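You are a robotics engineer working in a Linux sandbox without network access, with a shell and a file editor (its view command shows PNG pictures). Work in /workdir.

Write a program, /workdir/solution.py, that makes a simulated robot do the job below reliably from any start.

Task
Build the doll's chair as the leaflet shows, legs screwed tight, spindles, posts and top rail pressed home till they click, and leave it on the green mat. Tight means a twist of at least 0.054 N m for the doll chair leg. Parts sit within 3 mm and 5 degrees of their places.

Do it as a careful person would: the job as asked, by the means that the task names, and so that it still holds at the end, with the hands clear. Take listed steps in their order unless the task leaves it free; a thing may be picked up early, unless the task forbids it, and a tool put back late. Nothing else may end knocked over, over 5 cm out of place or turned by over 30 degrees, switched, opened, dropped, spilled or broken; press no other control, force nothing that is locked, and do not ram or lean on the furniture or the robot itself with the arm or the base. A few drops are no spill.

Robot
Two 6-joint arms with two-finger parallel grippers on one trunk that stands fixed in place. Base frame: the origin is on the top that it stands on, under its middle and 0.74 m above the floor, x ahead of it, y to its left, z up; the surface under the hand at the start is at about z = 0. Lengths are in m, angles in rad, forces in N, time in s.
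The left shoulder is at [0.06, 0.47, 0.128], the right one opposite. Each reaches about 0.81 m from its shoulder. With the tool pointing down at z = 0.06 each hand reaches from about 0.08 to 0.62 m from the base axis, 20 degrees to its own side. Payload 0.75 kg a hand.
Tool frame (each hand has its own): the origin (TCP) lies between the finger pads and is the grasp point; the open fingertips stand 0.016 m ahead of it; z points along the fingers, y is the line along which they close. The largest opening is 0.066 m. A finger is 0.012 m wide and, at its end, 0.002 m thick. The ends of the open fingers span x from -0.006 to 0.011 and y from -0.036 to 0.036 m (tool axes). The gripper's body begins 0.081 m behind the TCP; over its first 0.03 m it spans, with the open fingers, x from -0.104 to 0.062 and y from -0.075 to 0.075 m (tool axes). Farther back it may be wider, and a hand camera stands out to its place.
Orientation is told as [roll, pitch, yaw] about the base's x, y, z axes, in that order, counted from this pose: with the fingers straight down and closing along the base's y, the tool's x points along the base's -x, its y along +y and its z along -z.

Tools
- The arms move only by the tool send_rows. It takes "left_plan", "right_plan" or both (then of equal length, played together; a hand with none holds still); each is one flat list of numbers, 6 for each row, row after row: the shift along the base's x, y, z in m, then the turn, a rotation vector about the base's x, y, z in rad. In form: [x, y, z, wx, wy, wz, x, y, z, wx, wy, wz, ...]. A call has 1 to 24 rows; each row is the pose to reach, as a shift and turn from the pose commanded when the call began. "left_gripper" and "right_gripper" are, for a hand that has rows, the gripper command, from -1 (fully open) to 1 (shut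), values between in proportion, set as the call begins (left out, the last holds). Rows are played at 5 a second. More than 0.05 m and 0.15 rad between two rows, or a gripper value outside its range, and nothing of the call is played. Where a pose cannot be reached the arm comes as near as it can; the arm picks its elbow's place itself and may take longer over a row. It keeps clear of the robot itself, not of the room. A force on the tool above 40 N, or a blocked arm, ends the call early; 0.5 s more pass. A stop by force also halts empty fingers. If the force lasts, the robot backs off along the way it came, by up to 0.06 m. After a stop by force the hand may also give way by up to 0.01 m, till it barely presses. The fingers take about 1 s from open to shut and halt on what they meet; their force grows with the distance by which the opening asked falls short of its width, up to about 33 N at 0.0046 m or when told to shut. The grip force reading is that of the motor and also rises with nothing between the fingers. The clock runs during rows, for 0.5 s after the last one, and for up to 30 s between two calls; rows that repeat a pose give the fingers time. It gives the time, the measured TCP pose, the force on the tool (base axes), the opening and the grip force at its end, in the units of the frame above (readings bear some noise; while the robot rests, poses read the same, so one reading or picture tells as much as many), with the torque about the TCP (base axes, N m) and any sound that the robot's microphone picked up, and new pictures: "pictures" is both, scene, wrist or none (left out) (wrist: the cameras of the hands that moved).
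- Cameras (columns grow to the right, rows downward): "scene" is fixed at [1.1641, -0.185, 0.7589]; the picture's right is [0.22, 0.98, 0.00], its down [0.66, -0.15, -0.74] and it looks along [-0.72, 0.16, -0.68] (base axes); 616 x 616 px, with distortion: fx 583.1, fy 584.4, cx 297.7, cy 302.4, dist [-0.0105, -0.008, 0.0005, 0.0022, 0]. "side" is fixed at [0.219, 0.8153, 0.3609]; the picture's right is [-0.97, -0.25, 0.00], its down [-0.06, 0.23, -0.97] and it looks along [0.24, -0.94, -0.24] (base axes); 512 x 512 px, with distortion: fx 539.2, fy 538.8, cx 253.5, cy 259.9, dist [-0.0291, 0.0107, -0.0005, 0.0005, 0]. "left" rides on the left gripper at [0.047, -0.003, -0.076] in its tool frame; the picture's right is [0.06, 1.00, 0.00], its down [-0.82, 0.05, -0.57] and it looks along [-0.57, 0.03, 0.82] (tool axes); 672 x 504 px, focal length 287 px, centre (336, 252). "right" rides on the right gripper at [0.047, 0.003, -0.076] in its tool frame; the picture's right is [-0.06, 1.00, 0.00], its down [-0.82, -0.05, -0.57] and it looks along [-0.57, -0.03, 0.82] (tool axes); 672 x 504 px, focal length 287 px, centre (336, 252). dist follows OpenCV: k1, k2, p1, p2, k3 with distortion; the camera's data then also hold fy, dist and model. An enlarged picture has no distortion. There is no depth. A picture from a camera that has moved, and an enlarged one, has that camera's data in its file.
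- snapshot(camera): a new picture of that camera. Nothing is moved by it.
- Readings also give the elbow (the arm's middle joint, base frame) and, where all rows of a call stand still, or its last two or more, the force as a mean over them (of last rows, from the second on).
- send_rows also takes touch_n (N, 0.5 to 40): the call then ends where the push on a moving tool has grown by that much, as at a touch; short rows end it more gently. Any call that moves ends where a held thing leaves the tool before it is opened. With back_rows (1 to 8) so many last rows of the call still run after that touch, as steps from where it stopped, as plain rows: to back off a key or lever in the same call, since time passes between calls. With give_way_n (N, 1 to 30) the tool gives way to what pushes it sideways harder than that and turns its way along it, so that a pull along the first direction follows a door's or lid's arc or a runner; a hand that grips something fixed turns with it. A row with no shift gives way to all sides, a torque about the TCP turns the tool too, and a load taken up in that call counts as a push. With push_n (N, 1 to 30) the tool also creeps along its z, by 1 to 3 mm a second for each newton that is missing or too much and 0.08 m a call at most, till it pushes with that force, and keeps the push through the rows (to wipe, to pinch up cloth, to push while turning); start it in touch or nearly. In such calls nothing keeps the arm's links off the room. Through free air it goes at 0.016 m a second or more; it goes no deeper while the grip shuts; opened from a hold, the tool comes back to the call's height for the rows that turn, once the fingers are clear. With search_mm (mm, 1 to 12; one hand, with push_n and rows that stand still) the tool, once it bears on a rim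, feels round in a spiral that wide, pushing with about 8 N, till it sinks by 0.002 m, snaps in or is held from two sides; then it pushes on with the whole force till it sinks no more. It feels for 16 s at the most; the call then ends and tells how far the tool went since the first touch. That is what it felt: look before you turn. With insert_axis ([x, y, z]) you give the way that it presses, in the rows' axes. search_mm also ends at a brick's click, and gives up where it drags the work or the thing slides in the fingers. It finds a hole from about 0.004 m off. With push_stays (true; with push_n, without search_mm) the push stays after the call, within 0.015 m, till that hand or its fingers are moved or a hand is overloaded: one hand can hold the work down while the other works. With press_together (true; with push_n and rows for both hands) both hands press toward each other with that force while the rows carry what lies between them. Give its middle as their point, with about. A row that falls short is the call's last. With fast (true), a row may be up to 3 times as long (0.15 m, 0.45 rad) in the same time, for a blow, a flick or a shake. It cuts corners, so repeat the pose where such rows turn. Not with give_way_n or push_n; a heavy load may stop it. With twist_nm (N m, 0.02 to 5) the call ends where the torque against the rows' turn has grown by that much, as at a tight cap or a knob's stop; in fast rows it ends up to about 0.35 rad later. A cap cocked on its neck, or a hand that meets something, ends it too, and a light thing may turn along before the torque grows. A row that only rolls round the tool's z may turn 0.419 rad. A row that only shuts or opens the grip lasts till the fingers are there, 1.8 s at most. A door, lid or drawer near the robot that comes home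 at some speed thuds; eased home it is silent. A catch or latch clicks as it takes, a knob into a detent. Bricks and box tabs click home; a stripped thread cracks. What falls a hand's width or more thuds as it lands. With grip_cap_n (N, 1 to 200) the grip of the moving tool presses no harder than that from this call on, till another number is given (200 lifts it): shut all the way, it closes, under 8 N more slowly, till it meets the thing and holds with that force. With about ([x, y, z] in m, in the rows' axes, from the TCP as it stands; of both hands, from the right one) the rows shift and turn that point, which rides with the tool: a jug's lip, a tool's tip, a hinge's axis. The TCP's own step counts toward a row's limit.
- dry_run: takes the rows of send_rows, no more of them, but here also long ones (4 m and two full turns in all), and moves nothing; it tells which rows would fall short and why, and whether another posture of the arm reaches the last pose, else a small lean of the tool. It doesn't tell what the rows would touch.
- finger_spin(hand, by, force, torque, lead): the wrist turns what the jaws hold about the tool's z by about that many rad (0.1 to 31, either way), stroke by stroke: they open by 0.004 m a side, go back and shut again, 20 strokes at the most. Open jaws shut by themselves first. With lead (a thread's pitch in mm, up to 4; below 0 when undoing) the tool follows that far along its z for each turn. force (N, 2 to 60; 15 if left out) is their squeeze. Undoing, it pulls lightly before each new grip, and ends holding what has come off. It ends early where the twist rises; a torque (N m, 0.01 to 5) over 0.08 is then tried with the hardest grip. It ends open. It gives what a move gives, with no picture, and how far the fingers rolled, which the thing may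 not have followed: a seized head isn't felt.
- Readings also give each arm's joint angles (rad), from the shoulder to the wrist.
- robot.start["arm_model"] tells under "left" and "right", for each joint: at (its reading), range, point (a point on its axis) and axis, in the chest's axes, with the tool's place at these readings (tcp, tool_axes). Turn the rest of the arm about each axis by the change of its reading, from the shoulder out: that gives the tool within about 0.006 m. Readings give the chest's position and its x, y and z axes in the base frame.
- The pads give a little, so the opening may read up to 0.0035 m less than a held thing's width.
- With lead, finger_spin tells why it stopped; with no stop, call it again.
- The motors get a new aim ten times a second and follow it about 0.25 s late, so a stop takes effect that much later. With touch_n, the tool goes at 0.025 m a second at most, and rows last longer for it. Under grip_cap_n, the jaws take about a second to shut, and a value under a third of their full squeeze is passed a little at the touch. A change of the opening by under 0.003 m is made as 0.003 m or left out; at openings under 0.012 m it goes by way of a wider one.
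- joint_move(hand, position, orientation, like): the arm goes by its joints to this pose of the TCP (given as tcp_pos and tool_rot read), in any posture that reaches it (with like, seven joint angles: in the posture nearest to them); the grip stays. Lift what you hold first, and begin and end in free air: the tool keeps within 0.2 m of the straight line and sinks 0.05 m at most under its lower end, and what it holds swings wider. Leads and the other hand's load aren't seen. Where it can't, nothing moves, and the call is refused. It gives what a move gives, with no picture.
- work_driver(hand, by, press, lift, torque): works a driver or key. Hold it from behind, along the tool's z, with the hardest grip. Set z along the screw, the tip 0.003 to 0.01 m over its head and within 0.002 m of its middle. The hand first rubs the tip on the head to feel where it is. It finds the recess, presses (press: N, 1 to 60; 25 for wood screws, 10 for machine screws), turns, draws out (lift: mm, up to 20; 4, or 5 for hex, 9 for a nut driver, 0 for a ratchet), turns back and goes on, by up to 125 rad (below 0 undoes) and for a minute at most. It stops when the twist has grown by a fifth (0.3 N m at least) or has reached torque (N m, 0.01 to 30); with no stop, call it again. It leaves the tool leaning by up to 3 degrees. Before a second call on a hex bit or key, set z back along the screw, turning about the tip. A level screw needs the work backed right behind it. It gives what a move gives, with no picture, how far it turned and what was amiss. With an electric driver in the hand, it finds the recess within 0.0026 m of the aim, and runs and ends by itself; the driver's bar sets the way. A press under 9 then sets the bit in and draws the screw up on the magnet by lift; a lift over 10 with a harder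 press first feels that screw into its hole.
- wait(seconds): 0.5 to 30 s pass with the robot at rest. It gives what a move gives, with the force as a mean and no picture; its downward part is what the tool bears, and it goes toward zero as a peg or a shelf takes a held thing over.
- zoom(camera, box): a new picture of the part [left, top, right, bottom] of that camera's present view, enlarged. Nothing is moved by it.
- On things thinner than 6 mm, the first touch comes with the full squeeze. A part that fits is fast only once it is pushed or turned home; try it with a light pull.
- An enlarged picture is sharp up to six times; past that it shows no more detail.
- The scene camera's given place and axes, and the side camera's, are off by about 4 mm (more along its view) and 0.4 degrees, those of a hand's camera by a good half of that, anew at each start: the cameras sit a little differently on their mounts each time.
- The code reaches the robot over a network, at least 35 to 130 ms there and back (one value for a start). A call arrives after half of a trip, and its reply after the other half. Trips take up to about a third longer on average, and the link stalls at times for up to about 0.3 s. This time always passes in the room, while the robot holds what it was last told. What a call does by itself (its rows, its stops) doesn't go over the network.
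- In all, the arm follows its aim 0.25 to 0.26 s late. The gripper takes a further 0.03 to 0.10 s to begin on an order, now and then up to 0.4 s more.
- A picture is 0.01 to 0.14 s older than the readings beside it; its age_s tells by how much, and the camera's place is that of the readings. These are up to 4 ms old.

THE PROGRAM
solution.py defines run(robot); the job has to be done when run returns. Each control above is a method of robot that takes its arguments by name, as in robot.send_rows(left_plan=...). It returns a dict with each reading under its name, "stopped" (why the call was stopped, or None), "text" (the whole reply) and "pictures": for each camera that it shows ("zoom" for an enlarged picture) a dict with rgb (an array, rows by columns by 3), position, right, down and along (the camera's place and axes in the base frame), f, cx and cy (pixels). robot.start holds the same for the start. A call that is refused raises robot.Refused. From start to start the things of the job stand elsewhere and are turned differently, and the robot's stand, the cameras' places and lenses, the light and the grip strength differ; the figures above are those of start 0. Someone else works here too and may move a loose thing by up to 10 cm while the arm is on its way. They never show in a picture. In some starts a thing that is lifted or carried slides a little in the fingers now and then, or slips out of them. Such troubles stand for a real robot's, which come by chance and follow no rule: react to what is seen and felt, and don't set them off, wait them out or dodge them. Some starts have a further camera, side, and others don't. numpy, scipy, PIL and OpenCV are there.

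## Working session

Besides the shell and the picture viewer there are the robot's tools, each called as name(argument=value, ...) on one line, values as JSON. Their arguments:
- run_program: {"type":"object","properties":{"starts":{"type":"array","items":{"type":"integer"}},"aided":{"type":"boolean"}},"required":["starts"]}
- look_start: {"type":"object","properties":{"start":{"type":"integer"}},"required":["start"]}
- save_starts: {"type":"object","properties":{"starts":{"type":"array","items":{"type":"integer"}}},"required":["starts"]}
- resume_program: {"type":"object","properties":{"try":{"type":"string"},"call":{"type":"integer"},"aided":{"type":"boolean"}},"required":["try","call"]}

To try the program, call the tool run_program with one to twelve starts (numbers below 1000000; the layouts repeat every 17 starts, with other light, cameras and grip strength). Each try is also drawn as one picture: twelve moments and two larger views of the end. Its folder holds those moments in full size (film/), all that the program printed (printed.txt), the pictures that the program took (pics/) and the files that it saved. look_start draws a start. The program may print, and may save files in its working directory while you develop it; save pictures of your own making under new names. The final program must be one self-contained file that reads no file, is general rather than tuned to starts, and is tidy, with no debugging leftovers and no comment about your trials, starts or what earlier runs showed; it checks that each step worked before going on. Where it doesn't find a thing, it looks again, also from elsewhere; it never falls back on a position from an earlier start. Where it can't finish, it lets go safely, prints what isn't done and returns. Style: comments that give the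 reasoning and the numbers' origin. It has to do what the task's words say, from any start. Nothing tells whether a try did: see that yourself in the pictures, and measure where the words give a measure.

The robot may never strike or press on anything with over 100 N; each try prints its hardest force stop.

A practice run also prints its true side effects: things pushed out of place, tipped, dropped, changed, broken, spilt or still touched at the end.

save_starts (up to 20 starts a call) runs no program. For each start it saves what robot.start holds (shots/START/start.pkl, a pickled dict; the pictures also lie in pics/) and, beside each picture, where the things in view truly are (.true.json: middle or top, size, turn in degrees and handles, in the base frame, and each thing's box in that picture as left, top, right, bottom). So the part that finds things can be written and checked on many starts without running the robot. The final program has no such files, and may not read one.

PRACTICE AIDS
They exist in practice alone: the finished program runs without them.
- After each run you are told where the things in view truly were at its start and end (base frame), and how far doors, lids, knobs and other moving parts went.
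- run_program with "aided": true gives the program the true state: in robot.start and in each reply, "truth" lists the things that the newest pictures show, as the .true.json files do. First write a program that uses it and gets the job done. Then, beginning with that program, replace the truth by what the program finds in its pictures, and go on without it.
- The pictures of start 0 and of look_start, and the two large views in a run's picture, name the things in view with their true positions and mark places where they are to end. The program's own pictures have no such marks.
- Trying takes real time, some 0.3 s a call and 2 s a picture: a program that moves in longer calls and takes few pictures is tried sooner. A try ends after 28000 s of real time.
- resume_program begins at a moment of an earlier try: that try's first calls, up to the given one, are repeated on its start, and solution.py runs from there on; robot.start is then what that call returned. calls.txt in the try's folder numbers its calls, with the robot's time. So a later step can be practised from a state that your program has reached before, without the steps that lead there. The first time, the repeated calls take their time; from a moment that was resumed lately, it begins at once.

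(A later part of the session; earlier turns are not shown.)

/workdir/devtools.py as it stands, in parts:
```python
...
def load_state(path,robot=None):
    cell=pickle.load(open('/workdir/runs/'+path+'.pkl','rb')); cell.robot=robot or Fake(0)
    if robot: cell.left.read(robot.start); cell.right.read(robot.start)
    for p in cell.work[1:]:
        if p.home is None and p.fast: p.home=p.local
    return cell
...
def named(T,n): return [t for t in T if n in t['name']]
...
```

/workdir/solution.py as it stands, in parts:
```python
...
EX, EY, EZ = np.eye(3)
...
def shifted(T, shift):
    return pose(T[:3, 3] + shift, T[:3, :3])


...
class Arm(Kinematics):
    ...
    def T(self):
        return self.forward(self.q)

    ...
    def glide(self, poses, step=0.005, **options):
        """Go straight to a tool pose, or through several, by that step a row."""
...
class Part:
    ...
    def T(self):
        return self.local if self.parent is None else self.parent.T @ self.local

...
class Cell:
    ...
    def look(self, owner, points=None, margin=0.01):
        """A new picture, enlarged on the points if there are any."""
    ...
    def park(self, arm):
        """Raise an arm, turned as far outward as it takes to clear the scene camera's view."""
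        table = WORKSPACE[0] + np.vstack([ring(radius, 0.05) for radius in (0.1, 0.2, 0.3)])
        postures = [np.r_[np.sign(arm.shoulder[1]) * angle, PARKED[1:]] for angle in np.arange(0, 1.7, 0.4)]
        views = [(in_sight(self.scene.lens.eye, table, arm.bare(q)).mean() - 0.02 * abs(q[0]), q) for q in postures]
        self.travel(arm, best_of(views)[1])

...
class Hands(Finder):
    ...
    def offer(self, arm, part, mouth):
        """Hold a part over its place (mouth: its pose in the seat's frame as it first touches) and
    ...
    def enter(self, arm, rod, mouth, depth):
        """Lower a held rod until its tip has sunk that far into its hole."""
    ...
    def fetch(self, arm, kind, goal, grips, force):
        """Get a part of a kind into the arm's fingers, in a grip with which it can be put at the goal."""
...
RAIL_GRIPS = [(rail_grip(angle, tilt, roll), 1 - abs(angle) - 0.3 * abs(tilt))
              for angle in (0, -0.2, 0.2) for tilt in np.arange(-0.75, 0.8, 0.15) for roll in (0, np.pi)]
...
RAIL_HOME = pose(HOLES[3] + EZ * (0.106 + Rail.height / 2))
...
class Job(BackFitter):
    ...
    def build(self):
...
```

resume_program(try="051_start112", call=1295, aided=true)

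```text
start 112: the program ran to its end; ended at 2275 s after 300 calls; force stops 0; side effects: none; picture: runs/053_start112/film.png
truly, at the start (base frame, m): green mat top [0.485, -0.085, 0.005], turned -157.0 degrees; doll chair seat middle [0.485, -0.085, 0.016], turned -157.0 degrees; doll chair leg middle [0.776, -0.278, 0.074], turned 145.0 degrees; doll chair leg middle [0.702, -0.227, 0.074], turned 145.0 degrees; doll chair leg middle [0.734, -0.34, 0.074], turned 145.0 degrees; doll chair leg middle [0.66, -0.288, 0.074], turned 145.0 degrees; corner post middle [0.293, 0.046, 0.069], turned 135.0 degrees; thin spindle middle [0.368, 0.099, 0.069], turned 135.0 degrees; thin spindle middle [0.332, 0.134, 0.069], turned 135.0 degrees; thin spindle middle [0.251, 0.088, 0.069], turned 135.0 degrees; thin spindle middle [0.297, 0.17, 0.069], turned 135.0 degrees; thin spindle middle [0.262, 0.205, 0.069], turned 135.0 degrees; corner post middle [0.209, 0.131, 0.069], turned 135.0 degrees; top rail middle [0.632, -0.381, 0.021], turned 122.0 degrees; spindle tray middle [0.265, 0.102, 0.008], turned 135.0 degrees; leaflet middle [0.225, -0.294, 0.133], turned 137.0 degrees
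truly, at the end (base frame, m): green mat top [0.482, -0.085, 0.005], turned -157.0 degrees; doll chair seat middle [0.473, -0.065, 0.141], turned 46.0 degrees; doll chair leg middle [0.466, -0.14, 0.071], turned 38.0 degrees; doll chair leg middle [0.48, 0.0, 0.071], turned -154.0 degrees; doll chair leg middle [0.408, -0.074, 0.071], turned -68.0 degrees; doll chair leg middle [0.547, -0.057, 0.071], turned 71.0 degrees; corner post middle [0.491, 0.006, 0.205], turned 174.0 degrees; thin spindle middle [0.468, -0.002, 0.205], turned 175.0 degrees; thin spindle middle [0.433, -0.026, 0.205], turned 154.0 degrees; thin spindle middle [0.449, -0.013, 0.205], turned 150.0 degrees; thin spindle middle [0.42, -0.043, 0.205], turned -130.0 degrees; thin spindle middle [0.41, -0.062, 0.205], turned 161.0 degrees; corner post middle [0.402, -0.085, 0.205], turned -96.0 degrees; top rail middle [0.441, -0.034, 0.273], turned 46.0 degrees; leaflet middle [0.225, -0.294, 0.133], turned 137.0 degrees; leg tray middle [0.656, -0.331, 0.008], turned 146.0 degrees
0 in (0, [0.259, 0.29]) [ 0.89  0.42  0.9  -0.06  1.2   0.16]
1 in (0, [0.261, 0.291]) [ 0.89  0.42  0.89 -0.05  1.21  0.16]
2 in (1, [0.262, 0.294]) [ 0.89  0.41  0.89 -0.04  1.21  0.16]
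3 in (1, [0.26, 0.291]) [ 0.89  0.42  0.88 -0.04  1.21  0.16]
4 in (1, [0.26, 0.29]) [ 0.89  0.43  0.88 -0.04  1.22  0.16]
5 in (1, [0.26, 0.292]) [ 0.89  0.42  0.9  -0.04  1.21  0.17]
6 in (1, [0.259, 0.292]) [ 0.89  0.4   0.92 -0.04  1.19  0.17]
7 in (1, [0.26, 0.29]) [ 0.89  0.41  0.9  -0.04  1.21  0.16]
The chair is built and stands on the mat.
```

```bash
cd /workdir; cp old/solution_052.py solution.py; grep "round\|push\|enter \|==" runs/053_start112/notes.txt | cut -c1-100 | head -50
```

```text
[45 1976s] == round 0
[70 2015s] enter 6.7 [0.2, -0.4, -6.7]
[76 2018s] == round 1
[87 2032s] enter 5.6 [0.5, -0.3, -5.6]
[93 2036s] == round 2
[115 2064s] enter 4.1 [0.6, -0.0, -4.1]
[122 2067s] == round 3
[146 2095s] enter 6.5 [1.1, 0.6, -6.5]
[153 2099s] == round 4
[166 2117s] enter 6.5 [0.9, 0.5, -6.5]
[172 2120s] == round 5
[181 2131s] enter 5.1 [0.0, -0.1, -5.1]
[187 2135s] == round 6
[197 2147s] push 3 [2.3, 3.0, 0.2, 1.7, -2.7, 1.2] [ 0.2 -0.1 -3. ]
[199 2149s] enter 3.7 [-2.3, -2.6, 1.7]
[214 2161s] enter 8.2 [-0.2, 0.2, -8.2]
[221 2164s] == round 7
[233 2180s] push 3 [-0.1, -0.5, -0.5, -4.0, 2.9, -0.4] [4.4 5.5 3. ]
[234 2181s] push 6 [1.2, 1.2, 1.0, 5.1, -5.1, -0.8] [0.8 2.2 1.8]
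[236 2183s] enter 6.5 [-0.1, -0.2, -6.5]
[242 2186s] == fitting the top rail
[272 2240s] enter 4.2 [0.7, 0.5, -4.2]
[286 2255s] push 3 [1.2, 0.8, -1.3, 5.3, 9.7, -8.6] [-2.2 -1.1  7.7]
[287 2256s] push 6 [0.7, 1.6, -1.2, -0.3, 1.3, 3.3] [-2.5 -4.2  8.3]
[288 2257s] push 9 [0.1, 1.3, -1.0, -4.1, 1.9, 5.8] [-2.7 -4.9 11.2]
[289 2258s] push 12 [0.9, -0.8, -1.0, 5.2, -8.2, -0.4] [-1.9 -1.1 14.2]
[290 2259s] push 15 [-0.4, -1.2, -0.8, -2.0, -3.3, 4.2] [ 0.4  1.9 16.9]
[291 2260s] push 18 [-0.4, -0.1, 0.4, 8.9, -1.6, 6.4] [-1.6 -1.8 20. ]
[295 2263s] == taking the last look
```

```bash
cd /workdir; cat > e7.py <<'E'
import sys; sys.path.insert(0,'/workdir')
from devtools import *
@guarded
def run(robot):
    c=load_state('051_start112/s1295',robot)
    arm,mouth=c.right,shifted(RAIL_HOME,EZ*.009)
    c.park(c.left)
    rail=c.fetch(arm,Rail,c.seat.T@RAIL_HOME,RAIL_GRIPS,200)
    for d in [(0,.0045),(.005,0),(0,-.0045)]:
        c.note('== round',d); off=shifted(mouth,np.r_[d,0])
        c.offer(arm,rail,mouth)
        try: c.enter(arm,rail,off,.005); print(d,'in',c.true(rail)[2:]); arm.glide(shifted(arm.T,EZ*.03))
        except Trouble as t: print(d,t)
        c.look(c.scene)
        print('  seat',[(t['centre'],t['yaw'],t['tilt']) for t in named(robot.truth,'seat')],'tilts',[t['tilt'] for t in named(robot.truth,'thin')+named(robot.truth,'post')])
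    c.tangled=c.unsure=True
    c.build()
E
cp e7.py solution.py
```

```text
(no output)
```

resume_program(try="051_start112", call=1295, aided=true)

```text
start 112: the program ran to its end; ended at 2499 s after 444 calls; force stops 0; side effects: none; picture: runs/054_start112/film.png
truly, at the start (base frame, m): green mat top [0.485, -0.085, 0.005], turned -157.0 degrees; doll chair seat middle [0.485, -0.085, 0.016], turned -157.0 degrees; doll chair leg middle [0.776, -0.278, 0.074], turned 145.0 degrees; doll chair leg middle [0.702, -0.227, 0.074], turned 145.0 degrees; doll chair leg middle [0.734, -0.34, 0.074], turned 145.0 degrees; doll chair leg middle [0.66, -0.288, 0.074], turned 145.0 degrees; corner post middle [0.293, 0.046, 0.069], turned 135.0 degrees; thin spindle middle [0.368, 0.099, 0.069], turned 135.0 degrees; thin spindle middle [0.332, 0.134, 0.069], turned 135.0 degrees; thin spindle middle [0.251, 0.088, 0.069], turned 135.0 degrees; thin spindle middle [0.297, 0.17, 0.069], turned 135.0 degrees; thin spindle middle [0.262, 0.205, 0.069], turned 135.0 degrees; corner post middle [0.209, 0.131, 0.069], turned 135.0 degrees; top rail middle [0.632, -0.381, 0.021], turned 122.0 degrees; spindle tray middle [0.265, 0.102, 0.008], turned 135.0 degrees; leaflet middle [0.225, -0.294, 0.133], turned 137.0 degrees
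truly, at the end (base frame, m): green mat top [0.482, -0.085, 0.005], turned -157.0 degrees; doll chair seat middle [0.472, -0.064, 0.141], turned 45.0 degrees; doll chair leg middle [0.465, -0.139, 0.071], turned 38.0 degrees; doll chair leg middle [0.48, 0.001, 0.071], turned -154.0 degrees; doll chair leg middle [0.407, -0.073, 0.071], turned -68.0 degrees; doll chair leg middle [0.547, -0.056, 0.071], turned 71.0 degrees; corner post middle [0.491, 0.007, 0.205], turned 174.0 degrees; thin spindle middle [0.468, -0.001, 0.205], turned 175.0 degrees; thin spindle middle [0.433, -0.025, 0.205], turned 154.0 degrees; thin spindle middle [0.449, -0.012, 0.205], turned 149.0 degrees; thin spindle middle [0.419, -0.041, 0.205], turned -131.0 degrees; thin spindle middle [0.409, -0.061, 0.205], turned 161.0 degrees; corner post middle [0.401, -0.084, 0.205], turned -97.0 degrees; top rail middle [0.441, -0.033, 0.273], turned 45.0 degrees; leaflet middle [0.225, -0.294, 0.133], turned 137.0 degrees; leg tray middle [0.656, -0.331, 0.008], turned 146.0 degrees
(0, 0.0045) the rail does not go into its hole
  seat [([0.475, -0.065, 0.141], 45.0, 0)] tilts [0, 0, 0, 0, 0, 1, 2]
(0.005, 0) the rail does not go into its hole
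  seat [([0.475, -0.064, 0.141], 45.0, 0)] tilts [2, 1, 1, 1, 0, 2, 1]
(0, -0.0045) the rail does not go into its hole
  seat [([0.475, -0.064, 0.141], 45.0, 0)] tilts [2, 1, 1, 0, 2, 0, 3]
The chair is built and stands on the mat.
```

```bash
cd /workdir; cp old/solution_052.py solution.py; grep "round\|push 15\|enter \|==\|straighten\|!!" runs/054_start112/notes.txt | cut -c1-100 | head -40
```

```text
[52 1989s] == round (0, 0.0045)
[71 2022s] enter -1.1 [0.2, -0.6, 1.7]
[96 2046s] push 15 [0.7, -0.7, -5.1, 2.8, -0.7, -4.4] [ 4.9  5.7 16.7]
[98 2048s] enter -0.4 [-0.2, 0.3, 0.4]
[121 2071s] push 15 [0.6, -0.2, -5.3, 5.1, -0.4, -7.1] [ 1.7  2.2 13. ]
[123 2073s] enter -1.9 [0.7, 1.8, 3.9]
[130 2074s] == round (0.005, 0)
[146 2093s] enter 1.1 [1.5, 1.1, -1.1]
[170 2117s] push 15 [1.1, 0.4, -5.4, 4.4, -2.7, 1.8] [-4.1 -5.8  7.8]
[172 2119s] enter -0.4 [-0.1, 0.8, 0.5]
[198 2144s] push 15 [0.9, 0.4, -1.0, 7.2, -6.0, 3.1] [-0.9 -0.2  9.4]
[200 2146s] enter 2.6 [-0.0, 0.9, -2.6]
[207 2148s] == round (0, -0.0045)
[228 2173s] enter -1.0 [-1.4, 0.6, 3.6]
[251 2195s] push 15 [1.6, 0.1, -2.1, 7.2, -6.9, -5.6] [-3.7 -5.   8.4]
[253 2197s] enter 1.9 [0.3, 2.1, 1.6]
[279 2222s] push 15 [0.9, 1.6, -4.9, 8.3, -5.5, 1.9] [-4.3 -6.6  9. ]
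[281 2224s] enter -0.7 [0.9, -0.4, 1.5]
[288 2226s] == freeing the hands
[293 2234s] == looking how things stand
[300 2242s] == fitting the top rail
[307 2257s] straighten 0.19
[319 2278s] straighten 0.33
[336 2308s] straighten 0.09
[347 2326s] straighten 0.21
[373 2379s] straighten 0.37
[416 2465s] enter 3.5 [-1.8, -0.4, -3.5]
[434 2483s] push 15 [-0.3, 0.8, -0.6, -0.3, -1.0, 8.6] [ 0.2  1.2 16.3]
[439 2487s] == taking the last look
```

```bash
cd /workdir; python3 final.py; diff solution.py old/solution_052.py; cp solution.py old/solution_055.py; rm -rf old/src_ctx13b; cp -r src old/src_ctx13b
```

```text
unused arg stance given
unused arg camera q
unused arg across grip
2620 lines; 0 over 120, longest 120
1829c1829
<         for most in (9, 15, 15):  # gently at first, though a far-stretched arm's friction can take up 9 N
---
>         for _ in range(3):
1838c1838
<                 self.push(arm, shifted(G, -EZ * depth), rod.T[:3, 3], most, 0.0)
---
>                 self.push(arm, shifted(G, -EZ * depth), rod.T[:3, 3], 9, 0.0)
```

run_program(starts=[136,137,139,141,142,143,144,145,146,148,150,152])

```text
start 136: the program ran to its end; ended at 1743 s after 1263 calls; force stops 0; side effects: none; picture: runs/055_start136/film.png
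truly, at the start (base frame, m): green mat top [0.434, -0.086, 0.005], turned 139.0 degrees; doll chair seat middle [0.434, -0.086, 0.016], turned 139.0 degrees; doll chair leg middle [0.743, -0.251, 0.074], turned 139.0 degrees; doll chair leg middle [0.675, -0.192, 0.074], turned 139.0 degrees; doll chair leg middle [0.694, -0.308, 0.074], turned 139.0 degrees; doll chair leg middle [0.626, -0.249, 0.074], turned 139.0 degrees; corner post middle [0.261, 0.074, 0.069], turned 145.0 degrees; thin spindle middle [0.325, 0.139, 0.069], turned 145.0 degrees; thin spindle middle [0.284, 0.167, 0.069], turned 145.0 degrees; thin spindle middle [0.212, 0.108, 0.069], turned 145.0 degrees; thin spindle middle [0.243, 0.196, 0.069], turned 145.0 degrees; thin spindle middle [0.202, 0.225, 0.069], turned 145.0 degrees; corner post middle [0.163, 0.142, 0.069], turned 145.0 degrees; top rail middle [0.602, -0.345, 0.021], turned 139.0 degrees; leaflet middle [0.189, -0.297, 0.133], turned 144.0 degrees; spindle tray middle [0.223, 0.124, 0.008], turned 145.0 degrees
truly, at the end (base frame, m): doll chair seat middle [0.418, -0.067, 0.141], turned 26.0 degrees; doll chair leg middle [0.491, -0.084, 0.071], turned -5.0 degrees; doll chair leg middle [0.447, -0.008, 0.071], turned -153.0 degrees; doll chair leg middle [0.354, -0.055, 0.071], turned -66.0 degrees; doll chair leg middle [0.388, -0.136, 0.071], turned 51.0 degrees; corner post middle [0.459, -0.006, 0.205], turned 179.0 degrees; thin spindle middle [0.394, -0.018, 0.205], turned 147.0 degrees; thin spindle middle [0.376, -0.029, 0.205], turned 147.0 degrees; thin spindle middle [0.435, -0.007, 0.205], turned -174.0 degrees; thin spindle middle [0.36, -0.044, 0.205], turned 147.0 degrees; thin spindle middle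 [0.413, -0.011, 0.206], turned 168.0 degrees; corner post middle [0.345, -0.064, 0.205], turned -86.0 degrees; top rail middle [0.399, -0.028, 0.273], turned 27.0 degrees; leaflet middle [0.189, -0.297, 0.133], turned 144.0 degrees; leg tray middle [0.62, -0.298, 0.008], turned 139.0 degrees
The chair is built and stands on the mat.

start 137: the program ran to its end; ended at 1763 s after 1178 calls; force stops 0; side effects: none; picture: runs/055_start137/film.png
truly, at the start (base frame, m): green mat top [0.386, -0.073, 0.005], turned -130.0 degrees; doll chair seat middle [0.386, -0.073, 0.016], turned -130.0 degrees; doll chair leg middle [0.732, -0.221, 0.074], turned 150.0 degrees; doll chair leg middle [0.654, -0.175, 0.074], turned 150.0 degrees; doll chair leg middle [0.694, -0.285, 0.074], turned 150.0 degrees; doll chair leg middle [0.616, -0.24, 0.074], turned 150.0 degrees; corner post middle [0.235, 0.073, 0.069], turned 129.0 degrees; thin spindle middle [0.315, 0.117, 0.069], turned 129.0 degrees; thin spindle middle [0.283, 0.156, 0.069], turned 129.0 degrees; thin spindle middle [0.197, 0.12, 0.069], turned 129.0 degrees; thin spindle middle [0.252, 0.195, 0.069], turned 129.0 degrees; thin spindle middle [0.221, 0.235, 0.069], turned 129.0 degrees; corner post middle [0.16, 0.167, 0.069], turned 129.0 degrees; top rail middle [0.61, -0.339, 0.021], turned 150.0 degrees; leaflet middle [0.174, -0.245, 0.133], turned 136.0 degrees; green mat middle [0.386, -0.073, 0.003], turned -130.0 degrees
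truly, at the end (base frame, m): green mat top [0.383, -0.074, 0.005], turned -129.0 degrees; doll chair seat middle [0.374, -0.052, 0.141], turned 31.0 degrees; doll chair leg middle [0.349, -0.123, 0.071], turned 22.0 degrees; doll chair leg middle [0.309, -0.045, 0.071], turned -58.0 degrees; doll chair leg middle [0.398, 0.009, 0.071], turned 29.0 degrees; doll chair leg middle [0.449, -0.063, 0.071], turned 56.0 degrees; corner post middle [0.41, 0.012, 0.205], turned 161.0 degrees; thin spindle middle [0.346, -0.005, 0.205], turned 123.0 degrees; thin spindle middle [0.314, -0.034, 0.205], turned 122.0 degrees; thin spindle middle [0.386, 0.01, 0.205], turned 142.0 degrees; thin spindle middle [0.365, 0.004, 0.205], turned 130.0 degrees; thin spindle middle [0.329, -0.017, 0.205], turned 131.0 degrees; corner post middle [0.301, -0.054, 0.205], turned -109.0 degrees; top rail middle [0.352, -0.015, 0.273], turned 31.0 degrees; leaflet middle [0.174, -0.245, 0.133], turned 136.0 degrees; leg tray middle [0.618, -0.282, 0.008], turned 150.0 degrees
The chair is built and stands on the mat.

start 139: the simulator could not run this start; take another

start 141: the program ran to its end; ended at 1807 s after 1222 calls; force stops 0; side effects: none; picture: runs/055_start141/film.png
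truly, at the start (base frame, m): green mat top [0.387, -0.087, 0.005], turned 32.0 degrees; doll chair seat middle [0.387, -0.087, 0.016], turned 32.0 degrees; doll chair leg middle [0.719, -0.229, 0.074], turned 131.0 degrees; doll chair leg middle [0.66, -0.161, 0.074], turned 131.0 degrees; doll chair leg middle [0.662, -0.278, 0.074], turned 131.0 degrees; doll chair leg middle [0.603, -0.21, 0.074], turned 131.0 degrees; corner post middle [0.237, 0.078, 0.069], turned 133.0 degrees; thin spindle middle [0.313, 0.128, 0.069], turned 133.0 degrees; thin spindle middle [0.279, 0.165, 0.069], turned 133.0 degrees; thin spindle middle [0.196, 0.122, 0.069], turned 133.0 degrees; thin spindle middle [0.245, 0.201, 0.069], turned 133.0 degrees; thin spindle middle [0.211, 0.238, 0.069], turned 133.0 degrees; corner post middle [0.155, 0.165, 0.069], turned 133.0 degrees; top rail middle [0.579, -0.316, 0.021], turned 108.0 degrees; leaflet middle [0.166, -0.22, 0.133], turned 135.0 degrees; green mat middle [0.387, -0.087, 0.003], turned 32.0 degrees
truly, at the end (base frame, m): green mat top [0.384, -0.086, 0.005], turned 32.0 degrees; doll chair seat middle [0.374, -0.066, 0.141], turned 30.0 degrees; doll chair leg middle [0.399, -0.005, 0.071], turned -151.0 degrees; doll chair leg middle [0.448, -0.079, 0.071], turned 4.0 degrees; doll chair leg middle [0.347, -0.136, 0.071], turned 68.0 degrees; doll chair leg middle [0.309, -0.057, 0.071], turned -46.0 degrees; corner post middle [0.411, -0.003, 0.205], turned 160.0 degrees; thin spindle middle [0.366, -0.009, 0.205], turned 129.0 degrees; thin spindle middle [0.346, -0.018, 0.205], turned 129.0 degrees; thin spindle middle [0.387, -0.004, 0.205], turned 153.0 degrees; thin spindle middle [0.314, -0.046,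 0.205], turned 129.0 degrees; thin spindle middle [0.329, -0.03, 0.205], turned 129.0 degrees; corner post middle [0.3, -0.066, 0.205], turned -109.0 degrees; top rail middle [0.352, -0.028, 0.273], turned 30.0 degrees; leg tray middle [0.594, -0.263, 0.008], turned 131.0 degrees; leaflet middle [0.166, -0.22, 0.133], turned 135.0 degrees
The chair is built and stands on the mat.

start 142: the program ran to its end; ended at 1902 s after 1306 calls; force stops 0; side effects: none; picture: runs/055_start142/film.png
truly, at the start (base frame, m): green mat top [0.444, -0.053, 0.005], turned 147.0 degrees; doll chair seat middle [0.444, -0.053, 0.016], turned 147.0 degrees; doll chair leg middle [0.73, -0.24, 0.074], turned 132.0 degrees; doll chair leg middle [0.67, -0.173, 0.074], turned 132.0 degrees; doll chair leg middle [0.674, -0.29, 0.074], turned 132.0 degrees; doll chair leg middle [0.614, -0.223, 0.074], turned 132.0 degrees; corner post middle [0.247, 0.076, 0.069], turned 134.0 degrees; thin spindle middle [0.322, 0.128, 0.069], turned 134.0 degrees; thin spindle middle [0.287, 0.164, 0.069], turned 134.0 degrees; thin spindle middle [0.205, 0.119, 0.069], turned 134.0 degrees; thin spindle middle [0.252, 0.199, 0.069], turned 134.0 degrees; thin spindle middle [0.217, 0.235, 0.069], turned 134.0 degrees; corner post middle [0.163, 0.162, 0.069], turned 134.0 degrees; top rail middle [0.578, -0.316, 0.021], turned 132.0 degrees; spindle tray middle [0.219, 0.133, 0.008], turned 134.0 degrees; green mat middle [0.444, -0.053, 0.003], turned 147.0 degrees
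truly, at the end (base frame, m): green mat top [0.442, -0.054, 0.005], turned 147.0 degrees; doll chair seat middle [0.428, -0.032, 0.141], turned 27.0 degrees; doll chair leg middle [0.456, 0.027, 0.071], turned -126.0 degrees; doll chair leg middle [0.363, -0.019, 0.071], turned -35.0 degrees; doll chair leg middle [0.397, -0.101, 0.071], turned 43.0 degrees; doll chair leg middle [0.501, -0.049, 0.071], turned 69.0 degrees; corner post middle [0.469, 0.029, 0.205], turned 158.0 degrees; thin spindle middle [0.403, 0.017, 0.205], turned 136.0 degrees; thin spindle middle [0.369, -0.009, 0.205], turned 135.0 degrees; thin spindle middle [0.444, 0.029, 0.205], turned 177.0 degrees; thin spindle middle [0.423, 0.025, 0.205], turned 137.0 degrees; thin spindle middle [0.385, 0.006, 0.205], turned 137.0 degrees; corner post middle [0.354, -0.028, 0.205], turned -90.0 degrees; top rail middle [0.408, 0.007, 0.273], turned 27.0 degrees; leaflet middle [0.19, -0.293, 0.133], turned 148.0 degrees; leg tray middle [0.605, -0.276, 0.008], turned 131.0 degrees
The chair is built and stands on the mat.

start 143: the program ran to its end; ended at 1655 s after 1150 calls; force stops 0; side effects: none; picture: runs/055_start143/film.png
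truly, at the start (base frame, m): green mat top [0.409, -0.084, 0.005], turned 131.0 degrees; doll chair seat middle [0.409, -0.084, 0.016], turned 131.0 degrees; doll chair leg middle [0.751, -0.271, 0.074], turned 121.0 degrees; doll chair leg middle [0.704, -0.194, 0.074], turned 121.0 degrees; doll chair leg middle [0.687, -0.31, 0.074], turned 121.0 degrees; doll chair leg middle [0.64, -0.233, 0.074], turned 121.0 degrees; corner post middle [0.255, 0.076, 0.069], turned 138.0 degrees; thin spindle middle [0.326, 0.133, 0.069], turned 138.0 degrees; thin spindle middle [0.289, 0.167, 0.069], turned 138.0 degrees; thin spindle middle [0.21, 0.116, 0.069], turned 138.0 degrees; thin spindle middle [0.252, 0.2, 0.069], turned 138.0 degrees; thin spindle middle [0.214, 0.233, 0.069], turned 138.0 degrees; corner post middle [0.166, 0.156, 0.069], turned 138.0 degrees; top rail middle [0.576, -0.322, 0.021], turned 106.0 degrees; spindle tray middle [0.224, 0.131, 0.008], turned 138.0 degrees; leaflet middle [0.153, -0.264, 0.133], turned 145.0 degrees
truly, at the end (base frame, m): green mat top [0.406, -0.085, 0.005], turned 131.0 degrees; doll chair seat middle [0.396, -0.065, 0.141], turned 32.0 degrees; doll chair leg middle [0.47, -0.076, 0.071], turned 46.0 degrees; doll chair leg middle [0.419, -0.004, 0.071], turned -48.0 degrees; doll chair leg middle [0.33, -0.058, 0.071], turned -44.0 degrees; doll chair leg middle [0.372, -0.136, 0.071], turned 32.0 degrees; corner post middle [0.322, -0.068, 0.205], turned -129.0 degrees; thin spindle middle [0.386, -0.009, 0.205], turned 131.0 degrees; thin spindle middle [0.367, -0.018, 0.205], turned 132.0 degrees; thin spindle middle [0.407, -0.003, 0.205], turned 163.0 degrees; thin spindle middle [0.335, -0.047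, 0.205], turned 142.0 degrees; thin spindle middle [0.35, -0.031, 0.206], turned 152.0 degrees; corner post middle [0.431, -0.001, 0.205], turned 173.0 degrees; top rail middle [0.373, -0.028, 0.273], turned 32.0 degrees; leg tray middle [0.621, -0.287, 0.008], turned 121.0 degrees; leaflet middle [0.153, -0.264, 0.133], turned 145.0 degrees
The chair is built and stands on the mat.

start 144: the simulator could not run this start; take another

start 145: the simulator could not run this start; take another

start 146: the program ran to its end; ended at 1794 s after 1269 calls; force stops 0; side effects: none; picture: runs/055_start146/film.png
truly, at the start (base frame, m): green mat top [0.485, -0.085, 0.005], turned -157.0 degrees; doll chair seat middle [0.485, -0.085, 0.016], turned -157.0 degrees; doll chair leg middle [0.776, -0.278, 0.074], turned 145.0 degrees; doll chair leg middle [0.702, -0.227, 0.074], turned 145.0 degrees; doll chair leg middle [0.734, -0.34, 0.074], turned 145.0 degrees; doll chair leg middle [0.66, -0.288, 0.074], turned 145.0 degrees; corner post middle [0.293, 0.046, 0.069], turned 135.0 degrees; thin spindle middle [0.368, 0.099, 0.069], turned 135.0 degrees; thin spindle middle [0.332, 0.134, 0.069], turned 135.0 degrees; thin spindle middle [0.251, 0.088, 0.069], turned 135.0 degrees; thin spindle middle [0.297, 0.17, 0.069], turned 135.0 degrees; thin spindle middle [0.262, 0.205, 0.069], turned 135.0 degrees; corner post middle [0.209, 0.131, 0.069], turned 135.0 degrees; top rail middle [0.632, -0.381, 0.021], turned 122.0 degrees; spindle tray middle [0.265, 0.102, 0.008], turned 135.0 degrees; leaflet middle [0.234, -0.29, 0.133], turned 139.0 degrees
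truly, at the end (base frame, m): green mat top [0.483, -0.086, 0.005], turned -157.0 degrees; doll chair seat middle [0.474, -0.066, 0.141], turned 45.0 degrees; doll chair leg middle [0.466, -0.141, 0.071], turned 15.0 degrees; doll chair leg middle [0.408, -0.074, 0.071], turned -66.0 degrees; doll chair leg middle [0.482, -0.001, 0.071], turned 37.0 degrees; doll chair leg middle [0.549, -0.059, 0.071], turned 62.0 degrees; corner post middle [0.493, 0.005, 0.205], turned 174.0 degrees; thin spindle middle [0.47, -0.003, 0.205], turned 155.0 degrees; thin spindle middle [0.435, -0.027, 0.205], turned 155.0 degrees; thin spindle middle [0.451, -0.013, 0.205], turned 147.0 degrees; thin spindle middle [0.421, -0.043, 0.205], turned 141.0 degrees; thin spindle middle [0.411, -0.062, 0.205], turned 152.0 degrees; corner post middle [0.403, -0.085, 0.205], turned -95.0 degrees; top rail middle [0.443, -0.035, 0.273], turned 44.0 degrees; leaflet middle [0.234, -0.29, 0.133], turned 139.0 degrees; leg tray middle [0.657, -0.33, 0.008], turned 145.0 degrees
The chair is built and stands on the mat.

start 148: the program ran to its end; ended at 1744 s after 1257 calls; force stops 0; side effects: none; picture: runs/055_start148/film.png
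truly, at the start (base frame, m): green mat top [0.445, -0.085, 0.005], turned 39.0 degrees; doll chair seat middle [0.445, -0.085, 0.016], turned 39.0 degrees; doll chair leg middle [0.769, -0.245, 0.074], turned 142.0 degrees; doll chair leg middle [0.698, -0.19, 0.074], turned 142.0 degrees; doll chair leg middle [0.723, -0.304, 0.074], turned 142.0 degrees; doll chair leg middle [0.652, -0.249, 0.074], turned 142.0 degrees; corner post middle [0.238, 0.067, 0.069], turned 134.0 degrees; thin spindle middle [0.313, 0.119, 0.069], turned 134.0 degrees; thin spindle middle [0.278, 0.155, 0.069], turned 134.0 degrees; thin spindle middle [0.196, 0.11, 0.069], turned 134.0 degrees; thin spindle middle [0.243, 0.191, 0.069], turned 134.0 degrees; thin spindle middle [0.208, 0.227, 0.069], turned 134.0 degrees; corner post middle [0.154, 0.153, 0.069], turned 134.0 degrees; top rail middle [0.617, -0.371, 0.021], turned 142.0 degrees; leaflet middle [0.262, -0.337, 0.133], turned 136.0 degrees; spindle tray middle [0.21, 0.124, 0.008], turned 134.0 degrees
truly, at the end (base frame, m): green mat top [0.442, -0.086, 0.005], turned 39.0 degrees; doll chair seat middle [0.428, -0.065, 0.141], turned 34.0 degrees; doll chair leg middle [0.449, -0.003, 0.071], turned 162.0 degrees; doll chair leg middle [0.503, -0.073, 0.071], turned 32.0 degrees; doll chair leg middle [0.407, -0.138, 0.071], turned 3.0 degrees; doll chair leg middle [0.363, -0.061, 0.071], turned -19.0 degrees; corner post middle [0.461, 0.001, 0.205], turned 162.0 degrees; thin spindle middle [0.397, -0.02, 0.205], turned 143.0 degrees; thin spindle middle [0.367, -0.05, 0.205], turned 154.0 degrees; thin spindle middle [0.437, -0.003, 0.205], turned 166.0 degrees; thin spindle middle [0.416, -0.01, 0.205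], turned 144.0 degrees; thin spindle middle [0.381, -0.033, 0.205], turned 145.0 degrees; corner post middle [0.355, -0.071, 0.205], turned -86.0 degrees; top rail middle [0.404, -0.029, 0.273], turned 35.0 degrees; leaflet middle [0.262, -0.337, 0.133], turned 136.0 degrees; leg tray middle [0.649, -0.295, 0.008], turned 142.0 degrees
The chair is built and stands on the mat.

start 150: the program ran to its end; ended at 1681 s after 1183 calls; force stops 0; side effects: none; picture: runs/055_start150/film.png
truly, at the start (base frame, m): green mat top [0.424, -0.069, 0.005], turned 136.0 degrees; doll chair seat middle [0.424, -0.069, 0.016], turned 136.0 degrees; doll chair leg middle [0.71, -0.213, 0.074], turned 144.0 degrees; doll chair leg middle [0.637, -0.161, 0.074], turned 144.0 degrees; doll chair leg middle [0.666, -0.274, 0.074], turned 144.0 degrees; doll chair leg middle [0.593, -0.221, 0.074], turned 144.0 degrees; corner post middle [0.254, 0.081, 0.069], turned 132.0 degrees; thin spindle middle [0.331, 0.131, 0.069], turned 132.0 degrees; thin spindle middle [0.297, 0.168, 0.069], turned 132.0 degrees; thin spindle middle [0.214, 0.125, 0.069], turned 132.0 degrees; thin spindle middle [0.263, 0.204, 0.069], turned 132.0 degrees; thin spindle middle [0.229, 0.241, 0.069], turned 132.0 degrees; corner post middle [0.173, 0.169, 0.069], turned 132.0 degrees; top rail middle [0.583, -0.309, 0.021], turned -25.0 degrees; spindle tray middle [0.229, 0.139, 0.008], turned 132.0 degrees; leaflet middle [0.152, -0.264, 0.133], turned 144.0 degrees
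truly, at the end (base frame, m): green mat top [0.421, -0.07, 0.005], turned 136.0 degrees; doll chair seat middle [0.412, -0.05, 0.141], turned 35.0 degrees; doll chair leg middle [0.487, -0.057, 0.071], turned -6.0 degrees; doll chair leg middle [0.432, 0.013, 0.071], turned -132.0 degrees; doll chair leg middle [0.346, -0.046, 0.071], turned -52.0 degrees; doll chair leg middle [0.391, -0.122, 0.071], turned 31.0 degrees; corner post middle [0.444, 0.016, 0.205], turned 165.0 degrees; thin spindle middle [0.38, -0.005, 0.205], turned 125.0 degrees; thin spindle middle [0.351, -0.035, 0.205], turned 125.0 degrees; thin spindle middle [0.42, 0.013, 0.205], turned 153.0 degrees; thin spindle middle [0.399, 0.006, 0.205], turned 136.0 degrees; thin spindle middle [0.364, -0.018, 0.205], turned 135.0 degrees; corner post middle [0.338, -0.056, 0.205], turned -106.0 degrees; top rail middle [0.387, -0.014, 0.273], turned 35.0 degrees; leaflet middle [0.152, -0.264, 0.133], turned 144.0 degrees; leg tray middle [0.624, -0.256, 0.008], turned 144.0 degrees
The chair is built and stands on the mat.

start 152: the program ran to its end; ended at 1703 s after 1200 calls; force stops 0; side effects: none; picture: runs/055_start152/film.png
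truly, at the start (base frame, m): green mat top [0.439, -0.072, 0.005], turned 35.0 degrees; doll chair seat middle [0.439, -0.072, 0.016], turned 35.0 degrees; doll chair leg middle [0.737, -0.239, 0.074], turned 141.0 degrees; doll chair leg middle [0.667, -0.182, 0.074], turned 141.0 degrees; doll chair leg middle [0.69, -0.297, 0.074], turned 141.0 degrees; doll chair leg middle [0.62, -0.24, 0.074], turned 141.0 degrees; corner post middle [0.233, 0.07, 0.069], turned 132.0 degrees; thin spindle middle [0.309, 0.119, 0.069], turned 132.0 degrees; thin spindle middle [0.276, 0.156, 0.069], turned 132.0 degrees; thin spindle middle [0.192, 0.114, 0.069], turned 132.0 degrees; thin spindle middle [0.242, 0.193, 0.069], turned 132.0 degrees; thin spindle middle [0.208, 0.23, 0.069], turned 132.0 degrees; corner post middle [0.152, 0.158, 0.069], turned 132.0 degrees; top rail middle [0.599, -0.338, 0.021], turned 141.0 degrees; leaflet middle [0.29, -0.344, 0.133], turned 130.0 degrees; spindle tray middle [0.207, 0.128, 0.008], turned 132.0 degrees
truly, at the end (base frame, m): green mat top [0.436, -0.073, 0.005], turned 35.0 degrees; doll chair seat middle [0.42, -0.054, 0.141], turned 28.0 degrees; doll chair leg middle [0.447, 0.006, 0.071], turned -171.0 degrees; doll chair leg middle [0.494, -0.069, 0.071], turned 8.0 degrees; doll chair leg middle [0.391, -0.123, 0.071], turned -17.0 degrees; doll chair leg middle [0.355, -0.043, 0.071], turned -60.0 degrees; corner post middle [0.46, 0.008, 0.205], turned 159.0 degrees; thin spindle middle [0.395, -0.005, 0.205], turned 138.0 degrees; thin spindle middle [0.377, -0.017, 0.205], turned 138.0 degrees; thin spindle middle [0.435, 0.007, 0.205], turned 169.0 degrees; thin spindle middle [0.361, -0.032, 0.205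], turned 137.0 degrees; thin spindle middle [0.414, 0.003, 0.205], turned 147.0 degrees; corner post middle [0.347, -0.052, 0.205], turned -102.0 degrees; top rail middle [0.4, -0.016, 0.273], turned 28.0 degrees; leaflet middle [0.29, -0.344, 0.133], turned 130.0 degrees; leg tray middle [0.617, -0.286, 0.008], turned 141.0 degrees
The chair is built and stands on the mat.
```

```bash
cd /workdir; cmp solution.py old/solution_055.py && echo same; wc -l solution.py; ls runs | tail -12
```

```text
same
2619 solution.py
052_start135
053_start112
054_start112
055_start136
055_start137
055_start141
055_start142
055_start143
055_start146
055_start148
055_start150
055_start152
```

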